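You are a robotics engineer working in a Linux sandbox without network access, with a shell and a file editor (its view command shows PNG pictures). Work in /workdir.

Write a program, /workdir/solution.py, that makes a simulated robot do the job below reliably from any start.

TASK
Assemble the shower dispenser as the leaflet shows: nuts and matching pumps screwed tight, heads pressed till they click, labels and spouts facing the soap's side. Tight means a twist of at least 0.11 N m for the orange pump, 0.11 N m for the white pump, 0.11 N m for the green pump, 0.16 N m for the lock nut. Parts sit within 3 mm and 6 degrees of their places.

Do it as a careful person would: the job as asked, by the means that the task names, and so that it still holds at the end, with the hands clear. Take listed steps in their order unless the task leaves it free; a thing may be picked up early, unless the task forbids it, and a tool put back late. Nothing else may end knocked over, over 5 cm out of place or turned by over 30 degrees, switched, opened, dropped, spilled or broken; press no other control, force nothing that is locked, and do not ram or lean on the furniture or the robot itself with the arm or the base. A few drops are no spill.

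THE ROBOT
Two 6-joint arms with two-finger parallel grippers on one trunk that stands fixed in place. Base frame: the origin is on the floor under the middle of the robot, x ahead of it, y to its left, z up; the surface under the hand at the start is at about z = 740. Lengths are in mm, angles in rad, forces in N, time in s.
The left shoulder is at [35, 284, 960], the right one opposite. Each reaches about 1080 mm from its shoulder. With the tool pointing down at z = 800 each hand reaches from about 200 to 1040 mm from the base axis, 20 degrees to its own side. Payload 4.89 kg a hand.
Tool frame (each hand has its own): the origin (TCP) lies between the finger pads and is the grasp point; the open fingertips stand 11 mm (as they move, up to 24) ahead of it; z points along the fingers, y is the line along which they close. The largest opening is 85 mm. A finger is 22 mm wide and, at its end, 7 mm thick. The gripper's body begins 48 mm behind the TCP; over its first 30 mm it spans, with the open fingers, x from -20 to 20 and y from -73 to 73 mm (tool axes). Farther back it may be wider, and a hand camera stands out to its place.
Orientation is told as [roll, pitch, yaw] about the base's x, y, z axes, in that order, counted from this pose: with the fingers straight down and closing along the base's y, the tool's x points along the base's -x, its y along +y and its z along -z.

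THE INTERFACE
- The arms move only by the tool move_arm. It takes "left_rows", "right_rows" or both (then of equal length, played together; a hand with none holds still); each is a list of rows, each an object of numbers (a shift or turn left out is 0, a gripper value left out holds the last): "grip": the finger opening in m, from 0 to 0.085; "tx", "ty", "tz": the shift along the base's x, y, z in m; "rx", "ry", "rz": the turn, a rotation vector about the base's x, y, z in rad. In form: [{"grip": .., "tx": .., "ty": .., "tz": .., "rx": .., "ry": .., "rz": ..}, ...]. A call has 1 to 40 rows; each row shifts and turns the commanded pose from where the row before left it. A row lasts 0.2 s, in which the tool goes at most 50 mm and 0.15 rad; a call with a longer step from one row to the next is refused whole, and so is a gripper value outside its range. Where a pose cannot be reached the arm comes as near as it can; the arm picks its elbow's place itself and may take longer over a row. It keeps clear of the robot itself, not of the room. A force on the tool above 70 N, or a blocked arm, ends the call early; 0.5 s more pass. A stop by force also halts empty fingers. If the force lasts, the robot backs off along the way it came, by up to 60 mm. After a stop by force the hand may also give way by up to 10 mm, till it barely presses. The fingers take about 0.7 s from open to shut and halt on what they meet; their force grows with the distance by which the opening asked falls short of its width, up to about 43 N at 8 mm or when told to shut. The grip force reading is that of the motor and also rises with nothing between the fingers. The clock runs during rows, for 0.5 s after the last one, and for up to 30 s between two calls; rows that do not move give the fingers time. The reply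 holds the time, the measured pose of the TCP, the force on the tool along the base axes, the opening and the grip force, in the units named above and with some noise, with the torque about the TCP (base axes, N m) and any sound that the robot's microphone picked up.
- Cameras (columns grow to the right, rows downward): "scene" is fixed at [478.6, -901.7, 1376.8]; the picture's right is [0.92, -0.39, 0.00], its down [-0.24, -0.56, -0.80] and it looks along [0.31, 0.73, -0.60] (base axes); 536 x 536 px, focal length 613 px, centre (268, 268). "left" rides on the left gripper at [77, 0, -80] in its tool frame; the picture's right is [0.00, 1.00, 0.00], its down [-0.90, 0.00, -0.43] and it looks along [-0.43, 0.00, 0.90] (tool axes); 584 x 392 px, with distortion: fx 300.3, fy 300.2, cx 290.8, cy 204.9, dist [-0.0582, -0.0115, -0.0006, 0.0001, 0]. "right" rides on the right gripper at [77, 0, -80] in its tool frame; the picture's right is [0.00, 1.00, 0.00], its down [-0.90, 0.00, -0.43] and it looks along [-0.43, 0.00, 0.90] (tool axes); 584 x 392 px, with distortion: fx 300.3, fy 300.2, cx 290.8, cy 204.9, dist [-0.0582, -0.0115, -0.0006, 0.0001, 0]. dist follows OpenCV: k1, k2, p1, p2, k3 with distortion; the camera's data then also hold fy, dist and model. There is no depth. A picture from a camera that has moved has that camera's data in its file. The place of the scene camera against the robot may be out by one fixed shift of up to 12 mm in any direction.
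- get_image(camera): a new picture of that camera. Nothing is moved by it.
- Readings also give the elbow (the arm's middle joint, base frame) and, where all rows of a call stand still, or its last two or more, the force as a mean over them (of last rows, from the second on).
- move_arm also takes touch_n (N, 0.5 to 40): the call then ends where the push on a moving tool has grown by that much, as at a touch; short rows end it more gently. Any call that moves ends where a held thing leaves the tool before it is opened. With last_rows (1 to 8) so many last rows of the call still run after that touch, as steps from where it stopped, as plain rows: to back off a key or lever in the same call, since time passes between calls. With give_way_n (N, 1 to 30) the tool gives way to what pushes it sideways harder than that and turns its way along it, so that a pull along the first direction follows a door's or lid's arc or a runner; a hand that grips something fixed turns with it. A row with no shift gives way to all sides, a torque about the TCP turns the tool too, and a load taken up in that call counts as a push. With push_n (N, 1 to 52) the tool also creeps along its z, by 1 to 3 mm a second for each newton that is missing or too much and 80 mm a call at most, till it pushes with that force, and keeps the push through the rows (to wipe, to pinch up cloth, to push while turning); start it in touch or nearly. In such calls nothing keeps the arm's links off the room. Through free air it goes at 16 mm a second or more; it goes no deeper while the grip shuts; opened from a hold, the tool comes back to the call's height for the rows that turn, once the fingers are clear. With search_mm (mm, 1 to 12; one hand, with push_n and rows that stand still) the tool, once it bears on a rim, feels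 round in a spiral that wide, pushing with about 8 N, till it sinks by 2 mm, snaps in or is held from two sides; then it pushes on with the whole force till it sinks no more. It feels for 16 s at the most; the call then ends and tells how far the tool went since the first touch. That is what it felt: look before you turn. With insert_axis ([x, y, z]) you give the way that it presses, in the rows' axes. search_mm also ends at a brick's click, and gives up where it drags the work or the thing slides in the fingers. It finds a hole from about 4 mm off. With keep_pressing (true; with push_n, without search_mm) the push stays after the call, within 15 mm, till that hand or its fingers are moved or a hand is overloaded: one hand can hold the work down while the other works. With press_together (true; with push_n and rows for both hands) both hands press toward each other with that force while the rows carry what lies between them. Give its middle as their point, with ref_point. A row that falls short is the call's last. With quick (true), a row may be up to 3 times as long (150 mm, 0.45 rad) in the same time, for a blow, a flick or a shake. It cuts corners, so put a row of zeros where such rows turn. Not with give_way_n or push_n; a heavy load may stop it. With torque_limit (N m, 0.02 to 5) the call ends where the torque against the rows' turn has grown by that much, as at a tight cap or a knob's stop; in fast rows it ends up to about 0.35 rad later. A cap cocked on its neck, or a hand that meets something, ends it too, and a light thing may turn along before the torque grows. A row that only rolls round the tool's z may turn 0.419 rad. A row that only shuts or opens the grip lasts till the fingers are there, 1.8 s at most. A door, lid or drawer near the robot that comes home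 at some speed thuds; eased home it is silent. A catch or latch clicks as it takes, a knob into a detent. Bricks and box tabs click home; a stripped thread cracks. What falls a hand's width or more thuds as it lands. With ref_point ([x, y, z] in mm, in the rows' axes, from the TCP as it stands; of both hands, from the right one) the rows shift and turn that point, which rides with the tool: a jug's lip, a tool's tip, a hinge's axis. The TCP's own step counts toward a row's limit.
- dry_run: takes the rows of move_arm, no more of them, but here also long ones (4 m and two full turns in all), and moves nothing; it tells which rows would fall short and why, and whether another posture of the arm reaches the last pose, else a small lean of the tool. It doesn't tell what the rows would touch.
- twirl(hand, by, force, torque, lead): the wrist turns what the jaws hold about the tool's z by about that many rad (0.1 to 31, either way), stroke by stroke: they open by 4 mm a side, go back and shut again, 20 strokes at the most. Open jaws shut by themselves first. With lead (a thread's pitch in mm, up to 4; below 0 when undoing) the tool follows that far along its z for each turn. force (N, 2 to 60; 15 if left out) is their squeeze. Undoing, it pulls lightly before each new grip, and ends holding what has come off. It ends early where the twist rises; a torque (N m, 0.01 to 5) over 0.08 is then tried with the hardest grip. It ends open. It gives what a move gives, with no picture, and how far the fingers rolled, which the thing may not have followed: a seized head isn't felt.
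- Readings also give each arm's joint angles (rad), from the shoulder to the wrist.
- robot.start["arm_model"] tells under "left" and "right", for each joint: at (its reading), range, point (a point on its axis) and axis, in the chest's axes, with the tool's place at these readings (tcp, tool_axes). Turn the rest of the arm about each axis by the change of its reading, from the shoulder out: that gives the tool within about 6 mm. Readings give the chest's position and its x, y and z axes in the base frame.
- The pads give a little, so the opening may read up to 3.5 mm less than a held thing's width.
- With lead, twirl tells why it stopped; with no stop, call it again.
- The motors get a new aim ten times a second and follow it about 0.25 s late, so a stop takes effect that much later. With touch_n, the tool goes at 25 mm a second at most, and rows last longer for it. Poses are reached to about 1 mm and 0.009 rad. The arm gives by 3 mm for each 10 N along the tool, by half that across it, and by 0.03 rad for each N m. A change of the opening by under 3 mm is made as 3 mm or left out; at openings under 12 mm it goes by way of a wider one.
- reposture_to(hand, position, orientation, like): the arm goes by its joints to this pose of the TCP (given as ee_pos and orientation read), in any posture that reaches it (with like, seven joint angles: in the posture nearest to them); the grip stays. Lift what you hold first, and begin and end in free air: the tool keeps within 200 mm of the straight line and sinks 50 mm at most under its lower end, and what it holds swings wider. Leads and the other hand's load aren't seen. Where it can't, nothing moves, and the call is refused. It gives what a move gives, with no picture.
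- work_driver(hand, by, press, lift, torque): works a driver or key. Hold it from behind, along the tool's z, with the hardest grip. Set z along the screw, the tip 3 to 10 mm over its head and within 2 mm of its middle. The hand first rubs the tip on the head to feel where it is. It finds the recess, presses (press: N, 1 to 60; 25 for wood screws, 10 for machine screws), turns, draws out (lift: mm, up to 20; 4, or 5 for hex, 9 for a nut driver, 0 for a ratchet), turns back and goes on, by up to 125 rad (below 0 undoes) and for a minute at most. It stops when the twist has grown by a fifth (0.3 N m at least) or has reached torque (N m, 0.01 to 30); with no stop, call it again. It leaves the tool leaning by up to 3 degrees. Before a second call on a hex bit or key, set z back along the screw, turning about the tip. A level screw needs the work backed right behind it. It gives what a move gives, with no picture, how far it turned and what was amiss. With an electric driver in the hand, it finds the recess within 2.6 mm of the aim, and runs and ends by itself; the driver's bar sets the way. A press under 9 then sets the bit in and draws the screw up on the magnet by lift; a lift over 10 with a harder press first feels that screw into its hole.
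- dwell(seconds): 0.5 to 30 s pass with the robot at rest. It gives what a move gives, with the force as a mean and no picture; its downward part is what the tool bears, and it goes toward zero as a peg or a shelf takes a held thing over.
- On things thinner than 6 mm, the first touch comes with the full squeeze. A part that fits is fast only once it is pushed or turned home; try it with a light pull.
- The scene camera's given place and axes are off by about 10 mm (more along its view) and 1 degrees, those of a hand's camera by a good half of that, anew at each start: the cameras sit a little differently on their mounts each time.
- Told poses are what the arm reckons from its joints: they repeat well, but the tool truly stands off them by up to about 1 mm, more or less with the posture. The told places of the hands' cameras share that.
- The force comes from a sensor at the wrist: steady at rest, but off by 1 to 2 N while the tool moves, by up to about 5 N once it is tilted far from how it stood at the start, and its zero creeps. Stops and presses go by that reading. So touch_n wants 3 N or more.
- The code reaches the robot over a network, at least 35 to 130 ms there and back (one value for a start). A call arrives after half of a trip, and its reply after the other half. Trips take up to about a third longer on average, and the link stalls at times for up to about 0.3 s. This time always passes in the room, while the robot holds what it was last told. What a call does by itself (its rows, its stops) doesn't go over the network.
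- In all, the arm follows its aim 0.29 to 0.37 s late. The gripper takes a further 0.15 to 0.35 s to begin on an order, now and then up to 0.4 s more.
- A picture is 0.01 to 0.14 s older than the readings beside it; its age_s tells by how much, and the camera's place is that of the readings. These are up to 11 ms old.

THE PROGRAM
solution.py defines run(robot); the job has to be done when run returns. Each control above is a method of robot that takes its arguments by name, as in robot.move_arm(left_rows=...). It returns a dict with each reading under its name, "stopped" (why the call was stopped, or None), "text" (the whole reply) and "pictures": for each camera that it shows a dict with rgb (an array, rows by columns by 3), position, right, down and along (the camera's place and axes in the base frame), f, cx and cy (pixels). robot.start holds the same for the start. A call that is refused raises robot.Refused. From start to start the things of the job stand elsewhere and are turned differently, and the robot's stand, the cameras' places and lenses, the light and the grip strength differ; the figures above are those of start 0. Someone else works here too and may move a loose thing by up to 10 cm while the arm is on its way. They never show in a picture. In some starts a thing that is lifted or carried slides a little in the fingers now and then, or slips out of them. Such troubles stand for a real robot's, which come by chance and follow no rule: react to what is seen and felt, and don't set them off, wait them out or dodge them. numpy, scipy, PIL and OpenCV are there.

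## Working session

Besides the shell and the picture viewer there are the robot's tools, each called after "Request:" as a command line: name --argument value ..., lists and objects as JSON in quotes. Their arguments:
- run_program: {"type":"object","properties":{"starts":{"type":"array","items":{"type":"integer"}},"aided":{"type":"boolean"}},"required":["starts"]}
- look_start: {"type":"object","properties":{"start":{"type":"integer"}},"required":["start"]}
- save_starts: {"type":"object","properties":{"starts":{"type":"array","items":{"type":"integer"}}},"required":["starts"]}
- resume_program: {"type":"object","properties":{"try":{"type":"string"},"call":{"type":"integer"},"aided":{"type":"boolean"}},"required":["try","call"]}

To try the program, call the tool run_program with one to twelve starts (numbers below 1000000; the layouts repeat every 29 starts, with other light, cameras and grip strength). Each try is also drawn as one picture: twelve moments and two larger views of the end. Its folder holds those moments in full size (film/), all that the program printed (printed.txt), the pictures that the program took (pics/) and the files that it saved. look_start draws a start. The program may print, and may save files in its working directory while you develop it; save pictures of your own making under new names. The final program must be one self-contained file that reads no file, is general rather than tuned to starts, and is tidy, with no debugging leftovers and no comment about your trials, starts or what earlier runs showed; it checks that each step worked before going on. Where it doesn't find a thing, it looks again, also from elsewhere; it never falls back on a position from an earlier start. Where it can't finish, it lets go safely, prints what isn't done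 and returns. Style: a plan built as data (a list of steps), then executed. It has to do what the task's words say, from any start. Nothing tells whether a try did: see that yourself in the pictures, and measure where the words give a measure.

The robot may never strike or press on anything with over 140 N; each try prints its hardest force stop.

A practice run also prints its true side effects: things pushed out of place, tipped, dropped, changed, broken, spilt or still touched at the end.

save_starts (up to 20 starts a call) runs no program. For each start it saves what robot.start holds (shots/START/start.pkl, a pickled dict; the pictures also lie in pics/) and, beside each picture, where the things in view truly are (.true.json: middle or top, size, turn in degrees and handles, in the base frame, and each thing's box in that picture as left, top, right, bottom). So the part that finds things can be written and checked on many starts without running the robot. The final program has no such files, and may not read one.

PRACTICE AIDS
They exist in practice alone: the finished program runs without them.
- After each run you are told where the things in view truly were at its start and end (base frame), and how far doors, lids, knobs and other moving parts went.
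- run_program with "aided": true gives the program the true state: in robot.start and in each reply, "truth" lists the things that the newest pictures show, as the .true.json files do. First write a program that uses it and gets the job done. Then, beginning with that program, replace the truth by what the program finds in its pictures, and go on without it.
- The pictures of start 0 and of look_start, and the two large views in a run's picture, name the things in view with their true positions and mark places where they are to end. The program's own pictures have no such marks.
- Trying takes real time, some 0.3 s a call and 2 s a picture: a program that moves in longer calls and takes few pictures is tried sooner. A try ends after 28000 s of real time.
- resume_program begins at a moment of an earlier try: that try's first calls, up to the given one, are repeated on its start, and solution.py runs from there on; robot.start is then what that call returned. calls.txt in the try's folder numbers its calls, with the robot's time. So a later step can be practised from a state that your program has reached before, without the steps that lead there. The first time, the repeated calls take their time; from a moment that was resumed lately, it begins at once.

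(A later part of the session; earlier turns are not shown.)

```bash
cd /workdir; for r in 012 013 014 015 016 017; do echo "=== $r"; sed -n '/^def run/,$p' runs/${r}_start0/solution.py | head -60; tail -25 runs/${r}_start0/printed.txt | cut -c1-330; done
```

```text
=== 012
def run(robot):
    job=begin(robot,'/workdir/runs/008_start0/s0034.pkl');h=job.hands[1];rng=np.random.default_rng(1)
    for i in range(12):
        G=tool_pose(780+rng.normal()*20,-100+rng.normal()*40,960+rng.normal()*10,rng.uniform(-2,2),0.0)
        h.follow(h.arm.sweep(h.aim,G),rest=2);note('arrive',(h.pose-G)[:3,3].round(2),(rotation_between(G,h.pose)*1000).round(1))
        h.settle(G,UP,UP if i%2 else G[:3,0])
        for k in (1,2):
            Q=shift(z=-10*k)@G;h.follow(line(h.aim,Q,3),touch_n=5);note('   down',(h.pose-Q)[:3,3].round(2),(rotation_between(Q,h.pose)*1000).round(1))
[82 151s]    down [0.53 0.01 0.32] [-2.4  4.4  0. ]
[83 156s] arrive [0.35 0.69 0.63] [-1.9  0.5 -1.4]
[84 158s]   settle [0.25 0.49 0.  ] [-1.9  0.5 -1.4]
[85 159s]   settle [-0.25  0.39  0.  ] [-1.9  0.5 -1.4]
[86 161s]   settle [ 0.25 -0.21  0.  ] [ 6.7 -1.9 -1.4]
[87 163s]    down [-0.05  0.09  0.43] [-1.9  0.5 -1.4]
[88 164s]    down [-0.15  0.39  0.63] [-1.9  0.5 -1.4]
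[89 169s] arrive [-0.42  0.12  1.03] [ 0.5 -4.4  0.7]
[90 171s]   settle [-0.32  0.22  0.  ] [ 1.3 -3.9  0. ]
[91 172s]   settle [-0.22  0.22  0.  ] [4.2 2.7 0. ]
[92 174s]   settle [-0.02  0.22  0.  ] [-7.  -2.1  0. ]
[93 176s]    down [-0.42 -0.48  0.63] [4.2 2.7 1.7]
[94 177s]    down [-0.12 -0.58  1.03] [4.2 2.7 1.7]
[95 180s] arrive [ 0.65 -0.47  0.62] [1.  4.9 0.5]
[96 181s]   settle [-0.05 -0.47  0.  ] [-0.   0.   0.5]
[97 183s]   settle [ 0.25 -0.27  0.  ] [-0.   0.   0.5]
[98 185s]   settle [ 0.15 -0.37  0.  ] [ 2.  -0.4  0.5]
[99 186s]    down [0.05 0.73 0.42] [2.8 3.5 0.5]
[100 188s]    down [0.05 1.13 0.32] [3.  4.5 0.5]
[101 193s] arrive [0.37 1.18 0.44] [-2.  -0.3  3.3]
[102 195s]   settle [0.27 1.18 0.  ] [0. 0. 0.]
[103 197s]   settle [-0.33  0.28  0.  ] [ 0.3 -2.   0. ]
[104 198s]   settle [ 0.27 -1.02  0.  ] [ 0.3 -2.   0. ]
[105 200s]    down [-0.33  0.38  0.74] [ 0.3 -2.   3.3]
[106 201s]    down [-0.63  0.28  0.64] [ 0.3 -2.   3.3]
=== 013
def run(robot):
    job=begin(robot,'/workdir/runs/010_start0/s0122.pkl');job.link.n=147;h=job.hands[1]
    note(h.pose[:3,3])
    r=h.rows([{'tz':0.0}]*3,push_n=10,search_mm=4);note(short(r,h));h.look()
    r=h.rows([{'tz':0.0}]*3,push_n=10,search_mm=4);note(short(r,h));h.look()
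[147 232s] [ 813.2 -100.3  893.4]
[148 241s] time_s: 241.0 | right_ee_pos: [812.2, -104.3, 887.0] | right_orientation: [-0.005, 0.005, 1.702] | right_wrist_force: [0.5, -0.4, 0.9] | right_mean force: [-0.22, -0.54, 6.3] | right_moment: [0.08, 0.01, 0.01] | right_gripper_width: 40.0 | right_gripper_force: 40.9 | right joints allow a turn about the tool's z of: [4
[150 246s] time_s: 245.9 | right_ee_pos: [813.2, -102.8, 868.3] | right_orientation: [0.0, 0.0, 1.702] | right_wrist_force: [-0.5, -0.6, 1.4] | right_mean force: [-0.25, -0.08, 4.69] | right_moment: [0.11, 0.05, 0.02] | right_gripper_width: 40.0 | right_gripper_force: 41.2 | right joints allow a turn about the tool's z of: [4.53
=== 014
def run(robot):
    job=begin(robot,'/workdir/runs/008_start0/s0034.pkl')
    job.world.move_rack(shift(813.2,-101.3,740)@turn(z=np.radians(-82.45)))
    job.loose('bar').pose[2,3]=751.5
    for c,x in zip(COLOURS,(-72,0,72)):
        job.lay(job.loose(c+' bottle'),shift(x=x,z=FLOOR));save_state(job)
    job.lay(job.loose('bar'),shift(z=FLOOR+SHOULDER));save_state(job)
    t=job.loose('nut');seat=shift(x=126,z=111)
    way,goal=job.present(t,seat);h=way.hand
    h.feel(shift(z=-2)@goal,4,2);h.look()
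    h.search(8,2);note('z',(h.pose-goal)[:3,3]);h.look()
    for i in range(4):
        r=h.twirl(by=20,force=15,torque=0.2,lead=1.0)
        note('z',(h.pose-goal)[:3,3]);h.look()
        if r['stopped']: break
    job.let_go(h,way.grasp);job.check(t,seat,h.look());save_state(job)
[95 180s] check bar [ 0.48 -0.06 -0.42] [-0.002 -0.    -0.001] 0.83
[95 180s] STATE
[95 180s] way nut right True 0.0 0.0
[99 190s] measure nut [-0.27 -0.28  0.  ] 0.005 1.0
[101 193s] feel None [ 0.27  0.1  -0.56] [ 0.3 -0.5  0.4]
[102 195s] gripped 23.2 [ 0.2 -0.9  0.5] [-0.26  0.13  0.46]
[103 195s] shown [0.1  0.03 0.33] [-0.     0.015  0.   ] 0.96
[105 199s] hold nut [0.28 0.1  0.35] [0.    0.005 0.   ] 0.98 0.53
[105 199s] measure rack [ 0.78 -0.79  0.  ] 0.001 0.92
[107 204s] feel stopped in row 14 (right hand): the force on the tool change [ 0.13 -0.37  8.2 ] [-0.2 -1.2  1. ]
[109 222s] search since the first touch: [0.0, 0.0, -0.3]
chest position: [-0.2, 0.2, 959.8]
chest axes: [[1.0, 0.0, 0.0001], [0.0, 1.0, -0.0001], [-0.0001, 0.0001, 1.0]] [ 3.1 -0.1  6.4]
[109 222s] z [ 0.12766871 -0.36582164  5.9       ]
[111 287s] twirl {'hand': 'right', 'by': 20, 'force': 15, 'torque': 0.2, 'lead': 1.0} 
    time_s: 286.8 | right_ee_pos: [829.6, -226.3, 880.9] | right_orientation: [0.0, 0.007, -2.477] | right_wrist_force: [-0.6, -0.4, -0.3] | right_mean force: [-0.47, -0.32, -0.58] | right_moment: [0.04, -0.08, 0.0] | right_gripper_width: 34.4 | right_gripper_force: 0.0 | fingers rolled: 17.802 | strokes: 7
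[111 287s] z [-0.97233129  0.33417836  3.7       ]
[113 349s] twirl {'hand': 'right', 'by': 20, 'force': 15, 'torque': 0.2, 'lead': 1.0} 
    time_s: 349.2 | right_ee_pos: [829.3, -226.0, 878.9] | right_orientation: [0.014, -0.005, -2.468] | right_wrist_force: [0.5, -0.7, -0.6] | right_mean force: [0.51, -0.71, -0.7] | right_moment: [0.09, 0.09, 0.02] | right_gripper_width: 34.4 | right_gripper_force: 0.1 | fingers rolled: 15.708 | strokes: 6
[113 349s] z [-1.27233129  0.63417836  1.7       ]
[115 386s] twirl {'hand': 'right', 'by': 20, 'force': 15, 'torque': 0.2, 'lead': 1.0} 
    time_s: 386.1 | right_ee_pos: [829.2, -226.2, 877.7] | right_orientation: [-0.011, -0.014, 0.159] | right_wrist_force: [0.2, -0.5, -0.1] | right_mean force: [0.24, -0.5, -0.1] | right_moment: [0.06, 0.03, 0.02] | right_gripper_width: 34.4 | right_gripper_force: 0.2 | fingers rolled: 4.608 | strokes: 4 | stopped: the twist at
[115 386s] z [-1.37233129  0.43417836  0.5       ]
[119 390s] check nut [-0.23 -0.56  0.06] [-0. -0.  0.] 0.92
[119 390s] STATE
=== 015
def run(robot):
    job=begin(robot,'/workdir/runs/014_start0/s0119.pkl')
    t=job.loose('nut');seat=shift(x=-126,z=111)
    way,goal=job.present(t,seat);h=way.hand
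    job.lower(h,goal,8)
    for i in range(4):
        r=h.twirl(by=31,force=15,torque=0.22,lead=1.0)
        note('z',(h.pose-goal)[:3,3])
        if r['stopped']: break
    job.let_go(h,way.grasp);job.check(t,seat,h.look());save_state(job)
    t=job.loose('white pump');seat=shift(z=130)
    way,goal=job.present(t,seat);h=way.hand;h.look()
    h.feel(shift(z=30)@goal,4,4);h.look()
    h.feel(shift(z=-10)@goal,4,3);h.look()
    job.let_go(h,way.grasp);job.check(t,seat,h.look());save_state(job)
[134 492s] z [-4.52357014 -0.37471143  3.1       ]
[135 554s] twirl {'hand': 'right', 'by': 31, 'force': 15, 'torque': 0.22, 'lead': 1.0} 
    time_s: 553.9 | right_ee_pos: [791.4, 23.5, 878.2] | right_orientation: [0.014, 0.003, -2.295] | right_wrist_force: [0.3, -0.5, -0.7] | right_mean force: [0.14, -0.27, -0.64] | right_moment: [0.06, 0.04, 0.02] | right_gripper_width: 34.4 | right_gripper_force: 0.1 | fingers rolled: 15.708 | strokes: 6
[135 554s] z [-5.42357014 -0.87471143  0.2       ]
[136 588s] twirl {'hand': 'right', 'by': 31, 'force': 15, 'torque': 0.22, 'lead': 1.0} 
    time_s: 588.5 | right_ee_pos: [791.8, 23.8, 878.7] | right_orientation: [-0.005, -0.012, 0.368] | right_wrist_force: [0.1, -1.1, -0.8] | right_mean force: [0.21, -0.93, -0.6] | right_moment: [0.14, 0.0, 0.03] | right_gripper_width: 34.4 | right_gripper_force: 0.2 | fingers rolled: 3.508 | strokes: 4 | stopped: the twist at t
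[136 588s] z [-5.02357014 -0.57471143  0.7       ]
[139 592s] check nut [-0.2  -3.97 -0.63] [ 0.001 -0.002 -0.001] 0.91
[139 592s] STATE
Traceback (most recent call last):
  File "solution.py", line 1179, in run
    way,goal=job.present(t,seat);h=way.hand;h.look()
             ~~~~~~~~~~~^^^^^^^^
  File "solution.py", line 1065, in present
    way = self.fetch(thing, seat)
  File "solution.py", line 1050, in fetch
    way, direct = choose_way(self.world, self.hands, thing, self.rack.pose @ seat)
                  ~~~~~~~~~~^^^^^^^^^^^^^^^^^^^^^^^^^^^^^^^^^^^^^^^^^^^^^^^^^^^^^^
  File "solution.py", line 943, in choose_way
    raise Failed(f"no way to take the {kind.name} to its seat")
<run_path>.Failed: no way to take the white pump to its seat
=== 016
def run(robot):
    job=begin(robot,'/workdir/runs/015_start0/s0139.pkl');h=job.hands[1]
    job.world.move_rack(job.measure(job.rack,[h.look()])[0])
    t=job.loose('white pump');seat=shift(z=130)
    way,goal=job.present(t,seat);h=way.hand;h.look()
    h.feel(shift(z=30)@goal,4,4);h.look()
    h.feel(shift(z=-10)@goal,4,3);h.look()
    job.let_go(h,way.grasp);job.check(t,seat,h.look());save_state(job)
[140 592s] measure rack [-1.42  0.8   0.  ] 0.022 0.8
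[140 592s] way white pump right False 0.0 0.0
[144 600s] measure white pump [-0.57  0.13  0.  ] 0.005 0.82
[146 604s] feel None [0.42 0.45 0.28] [-0.2 -1.2  0. ]
[147 605s] gripped 28.8 [-0.3 -1.   0.3] [-0.61  0.11 -0.38]
[148 605s] shown [ 0.26  0.12 -0.22] [0.    0.024 0.001] 0.75
[150 612s] hold white pump [-0.09 -0.45  1.14] [-0.    -0.026 -0.005] 0.81 3.03
[151 614s] feel stopped in row 6 (right hand): the force on the tool changed [-0.23 -0.15  1.88] [ 0.5 -1.   0.5]
[153 618s] way white pump right True 0.79 0.79
[157 625s] measure white pump [1.76 3.95 0.  ] -0.001 0.63
[159 629s] feel None [-0.36 -0.2  -0.17] [-0.2 -1.6  0.7]
[160 630s] gripped 28.0 [ 0.  -1.5  2.7] [ 0.04  0.27 -0.42]
[161 630s] shown [ 2.83 -0.14  2.88] [ 0.001  0.033 -0.001] 0.79
[163 638s] hold white pump [ 1.01 -0.21 -1.15] [-0.002  0.012  0.002] 0.8 2.34
[163 638s] measure rack [ 0.33 -0.29  0.  ] -0.007 0.84
[166 644s] feel None [-0.07 -0.14 -0.04] [-0.1 -0.3 -0.6]
[168 646s] feel stopped in row 8 (right hand): the force on the tool changed [-0.07  0.06 23.26] [-0.1  0.   0.1]
[172 650s] check white pump [-0.66 -0.49  0.21] [ 0.001 -0.     0.   ] 0.52
[172 650s] STATE
=== 017
def run(robot):
    job=begin(robot,'/workdir/runs/016_start0/s0172.pkl');h=job.hands[1]
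    t=job.world.named('white pump')[0];t.seat=None;t.pose=job.rack.pose@shift(z=138.5)
    g=grasps(0,28.6,(90,),(7,),(0,))[0]
    job.take(t,h,g);goal=job.rack.pose@shift(z=138.5)@inverse(h.hold)
    h.feel(shift(z=-4)@h.aim,4,2)
    for i in range(6):
        r=h.twirl(by=6,force=15,torque=0.16,lead=3.0)
        if i==0: print(list(r))
        note('z',(h.pose-goal)[:3,3]);h.look()
        if r['stopped']: break
    job.let_go(h,g);v=h.look();job.world.move_rack(job.measure(job.rack,[v])[0])
    p,sh=fit_edges(t.kind.shape,job.rack.pose@shift(z=128),[v],(1,1,5,0,0,0));t.pose=p;t.seat=inverse(job.rack.pose)@p;note(t.seat[:3,3],sh);save_state(job)
    z=t.seat[2,3]
    t=job.loose('head');seat=shift(z=z+20)
    way,goal=job.present(t,seat);h=way.hand
    h.feel(shift(z=-4)@goal,4,2);h.look()
    for f in (10,15,20,25,30,35,40):
        r=h.rows([{'tz':0.0}]*4,push_n=f);note(f,(h.pose-goal)[:3,3],r.get(h.name+'_mean force'),r.get('heard'));h.aim=h.pose
        if r.get('heard'): break
    h.look();job.let_go(h,way.grasp);job.check(t,seat,h.look());save_state(job)
    job.lay(job.loose('dish'),shift(y=TRAY,z=FLOOR));save_state(job)
    job.lay(job.loose('soap'),shift(y=TRAY,z=FLOOR+3));save_state(job)
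[224 871s] 25 [0.7613815  0.47227271 4.5386403 ] [-4.19, -3.34, 22.92] None
[225 872s] 30 [1.3613815  0.47227271 3.6386403 ] [-4.72, -3.74, 27.5] None
[226 874s] move_arm {'push_n': 35} -> [813.2, -100.3, 913.5] [0.007, -0.01, -0.372] 23.5 {'heard': 'snap'}
[226 874s] 35 [ 1.3613815   0.37227271 -0.6613597 ] [-2.18, -1.99, 30.51] snap
[230 878s] check head [-0.17  1.46  0.56] [0.    0.002 0.02 ] 0.71
[230 878s] STATE
Traceback (most recent call last):
  File "solution.py", line 1190, in run
    job.lay(job.loose('dish'),shift(y=TRAY,z=FLOOR));save_state(job)
    ~~~~~~~^^^^^^^^^^^^^^^^^^^^^^^^^^^^^^^^^^^^^^^^^
  File "solution.py", line 1093, in lay
    way, goal = self.present(thing, seat)
                ~~~~~~~~~~~~^^^^^^^^^^^^^
  File "solution.py", line 1065, in present
    way = self.fetch(thing, seat)
  File "solution.py", line 1050, in fetch
    way, direct = choose_way(self.world, self.hands, thing, self.rack.pose @ seat)
                  ~~~~~~~~~~^^^^^^^^^^^^^^^^^^^^^^^^^^^^^^^^^^^^^^^^^^^^^^^^^^^^^^
  File "solution.py", line 943, in choose_way
    raise Failed(f"no way to take the {kind.name} to its seat")
<run_path>.Failed: no way to take the dish to its seat
```

```bash
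cd /workdir; cat runs/017_start0/printed.txt | cut -c1-400 | head -50; grep -v "^    time" runs/015_start0/printed.txt | cut -c1-250 | head -30; grep -o "stopped: .*" runs/015_start0/printed.txt | head
```

```text
[174 654s] measure white pump [3.45 0.89 0.  ] -0.004 0.55
[176 658s] feel None [0.5  0.22 0.68] [ 0.2 -1.  -0.2]
[177 660s] gripped 28.3 [-0.1 -1.4  0.1] [-0.51  0.05 -0.38]
[178 660s] shown [-1.44  0.41 -0.78] [ 0.001 -0.018 -0.   ] 0.6
[179 661s] feel stopped in row 3 (right hand): the force on the tool changed [0.6  0.02 4.28] [ 0.  -1.2  1.2]
[180 691s] twirl {'hand': 'right', 'by': 6, 'force': 15, 'torque': 0.16, 'lead': 3.0} -> [812.7, -99.9, 896.4] [-0.002, -0.005, 0.422] 42.3 {'fingers rolled': 6.004, 'strokes': 4}
['stopped', 'text', 'time_s', 'left_ee_pos', 'left_orientation', 'left_wrist_force', 'left_mean force', 'left_moment', 'left_gripper_width', 'left_gripper_force', 'left_joint angles', 'left_elbow', 'right_ee_pos', 'right_orientation', 'right_wrist_force', 'right_mean force', 'right_moment', 'right_gripper_width', 'right_gripper_force', 'right_joint angles', 'right_elbow', 'chest position', 'chest 
[180 691s] z [-0.05625266  0.23515207  0.7       ]
[182 721s] twirl {'hand': 'right', 'by': 6, 'force': 15, 'torque': 0.16, 'lead': 3.0} -> [811.6, -100.3, 893.7] [-0.005, -0.007, 0.703] 42.3 {'fingers rolled': 6.004, 'strokes': 4}
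[182 721s] z [-1.15625266 -0.16484793 -2.        ]
[184 742s] twirl {'hand': 'right', 'by': 6, 'force': 15, 'torque': 0.16, 'lead': 3.0} -> [810.9, -100.5, 890.8] [0.007, 0.002, -2.159] 43.1 {'fingers rolled': 6.004, 'strokes': 3}
[184 742s] z [-1.85625266 -0.36484793 -4.9       ]
[186 771s] twirl {'hand': 'right', 'by': 6, 'force': 15, 'torque': 0.16, 'lead': 3.0} -> [811.1, -100.5, 888.5] [-0.002, -0.003, -1.871] 42.0 {'fingers rolled': 6.004, 'strokes': 3}
[186 771s] z [-1.65625266 -0.36484793 -7.2       ]
[188 794s] twirl {'hand': 'right', 'by': 6, 'force': 15, 'torque': 0.16, 'lead': 3.0} -> [811.1, -100.2, 888.2] [-0.004, 0.0, 0.712] 42.0 {'fingers rolled': 0.14, 'strokes': 2, 'stopped': 'the twist at the wrist rose to the torque asked for'}
[188 794s] z [-1.65625266 -0.06484793 -7.5       ]
[192 798s] measure rack [-0.5   0.09  0.  ] 0.005 0.84
[192 798s] [-1.46283638e-01 -2.39956522e-02  1.23161360e+02] 0.6826923076923077
[192 798s] STATE
[192 798s] way head left False 0.0 0.0
[197 815s] measure head [ 0.08 -0.24  0.  ] 0.004 0.94
[199 819s] feel None [0.24 0.27 0.26] [ 0.  -0.5 -0.4]
[200 820s] gripped 23.5 [ 0.1 -0.9  0.1] [-0.28  0.07 -0.26]
[201 820s] shown [0.26 0.07 0.06] [ 0.    -0.007 -0.001] 0.93
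[203 825s] hold head [ 0.66 -0.02 -0.05] [ 0.     0.001 -0.   ] 0.84 0.67
[204 828s] feel stopped in row 6 (left hand): the force on the tool changed  [0.08 0.06 2.8 ] [-0.4 -1.2  1.5]
[206 831s] way head right True 0.0 0.0
[211 848s] measure head [0.3  0.74 0.  ] 0.009 0.89
[213 852s] feel None [-0.09  0.18 -0.14] [ 0.2 -0.5 -0.1]
[214 854s] gripped 23.5 [-0.3 -0.7  0.2] [-0.12 -0.06  0.14]
[215 854s] shown [ 0.05 -0.08  0.08] [ 0.    -0.001  0.   ] 0.9
[217 860s] hold head [-0.32  0.09  0.08] [-0.    -0.009  0.001] 0.78 0.4
[217 860s] measure rack [-0.02 -0.51  0.  ] -0.0 0.9
[219 864s] feel stopped in row 13 (right hand): the force on the tool change [ 0.06  0.07 10.94] [-0.3 -0.9 -0.3]
[221 866s] 10 [0.5613815  0.17227271 6.2386403 ] [-1.68, -1.47, 8.26] None
[222 868s] 15 [0.6613815  0.17227271 5.8386403 ] [-3.06, -1.96, 13.53] None
[223 869s] 20 [0.7613815  0.07227271 5.4386403 ] [-4.11, -2.57, 18.66] None
[224 871s] 25 [0.7613815  0.47227271 4.5386403 ] [-4.19, -3.34, 22.92] None
[225 872s] 30 [1.3613815  0.47227271 3.6386403 ] [-4.72, -3.74, 27.5] None
[226 874s] move_arm {'push_n': 35} -> [813.2, -100.3, 913.5] [0.007, -0.01, -0.372] 23.5 {'heard': 'snap'}
[226 874s] 35 [ 1.3613815   0.37227271 -0.6613597 ] [-2.18, -1.99, 30.51] snap
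[230 878s] check head [-0.17  1.46  0.56] [0.    0.002 0.02 ] 0.71
[230 878s] STATE
Traceback (most recent call last):
  File "solution.py", line 1190, in run
    job.lay(job.loose('dish'),shift(y=TRAY,z=FLOOR));save_state(job)
[119 390s] way nut right True 0.0 0.0
[123 398s] measure nut [-0.11  0.    0.  ] -0.011 0.94
[125 401s] feel None [0.43 0.15 0.34] [ 0.2 -0.5 -0.1]
[126 403s] gripped 23.2 [ 0.3 -1.1  0.1] [-0.37 -0.02 -0.34]
[127 403s] shown [-0.02  0.03 -0.06] [ 0.    -0.009 -0.   ] 1.0
[129 407s] hold nut [-0.21  0.05 -0.12] [ 0.     0.002 -0.   ] 1.0 0.27
[129 407s] measure rack [-0.39  0.91  0.  ] 0.002 0.78
[131 411s] feel stopped in row 8 (right hand): the force on the tool changed [ 0.31  0.21 17.1 ] [ 0.2 -1.2 -1.2]
[132 425s] search since the first touch: [-2.9, -0.1, -0.3]
chest position: [-0.2, -0.0, 959.8]
chest axes: [[1.0, -0.0001, 0.0002], [0.0001, 1.0, 0.0], [-0.0002, 0.0, 1.0]]
stopped in row 3 (right hand): it sank and bears again, or is held from two sides; the commanded pose is now the measured one [-3.8 -2.   0. ]
[133 426s] feel stopped in row 3 (right hand): the force on the tool changed [-0.7 -0.1  8.6] [-3.8 -1.5  0.4]
[134 492s] twirl {'hand': 'right', 'by': 31, 'force': 15, 'torque': 0.22, 'lead': 1.0} 
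[134 492s] z [-4.52357014 -0.37471143  3.1       ]
[135 554s] twirl {'hand': 'right', 'by': 31, 'force': 15, 'torque': 0.22, 'lead': 1.0} 
[135 554s] z [-5.42357014 -0.87471143  0.2       ]
[136 588s] twirl {'hand': 'right', 'by': 31, 'force': 15, 'torque': 0.22, 'lead': 1.0} 
[136 588s] z [-5.02357014 -0.57471143  0.7       ]
[139 592s] check nut [-0.2  -3.97 -0.63] [ 0.001 -0.002 -0.001] 0.91
[139 592s] STATE
Traceback (most recent call last):
  File "solution.py", line 1179, in run
    way,goal=job.present(t,seat);h=way.hand;h.look()
             ~~~~~~~~~~~^^^^^^^^
  File "solution.py", line 1065, in present
stopped: the twist at the wrist rose to the torque asked for
```

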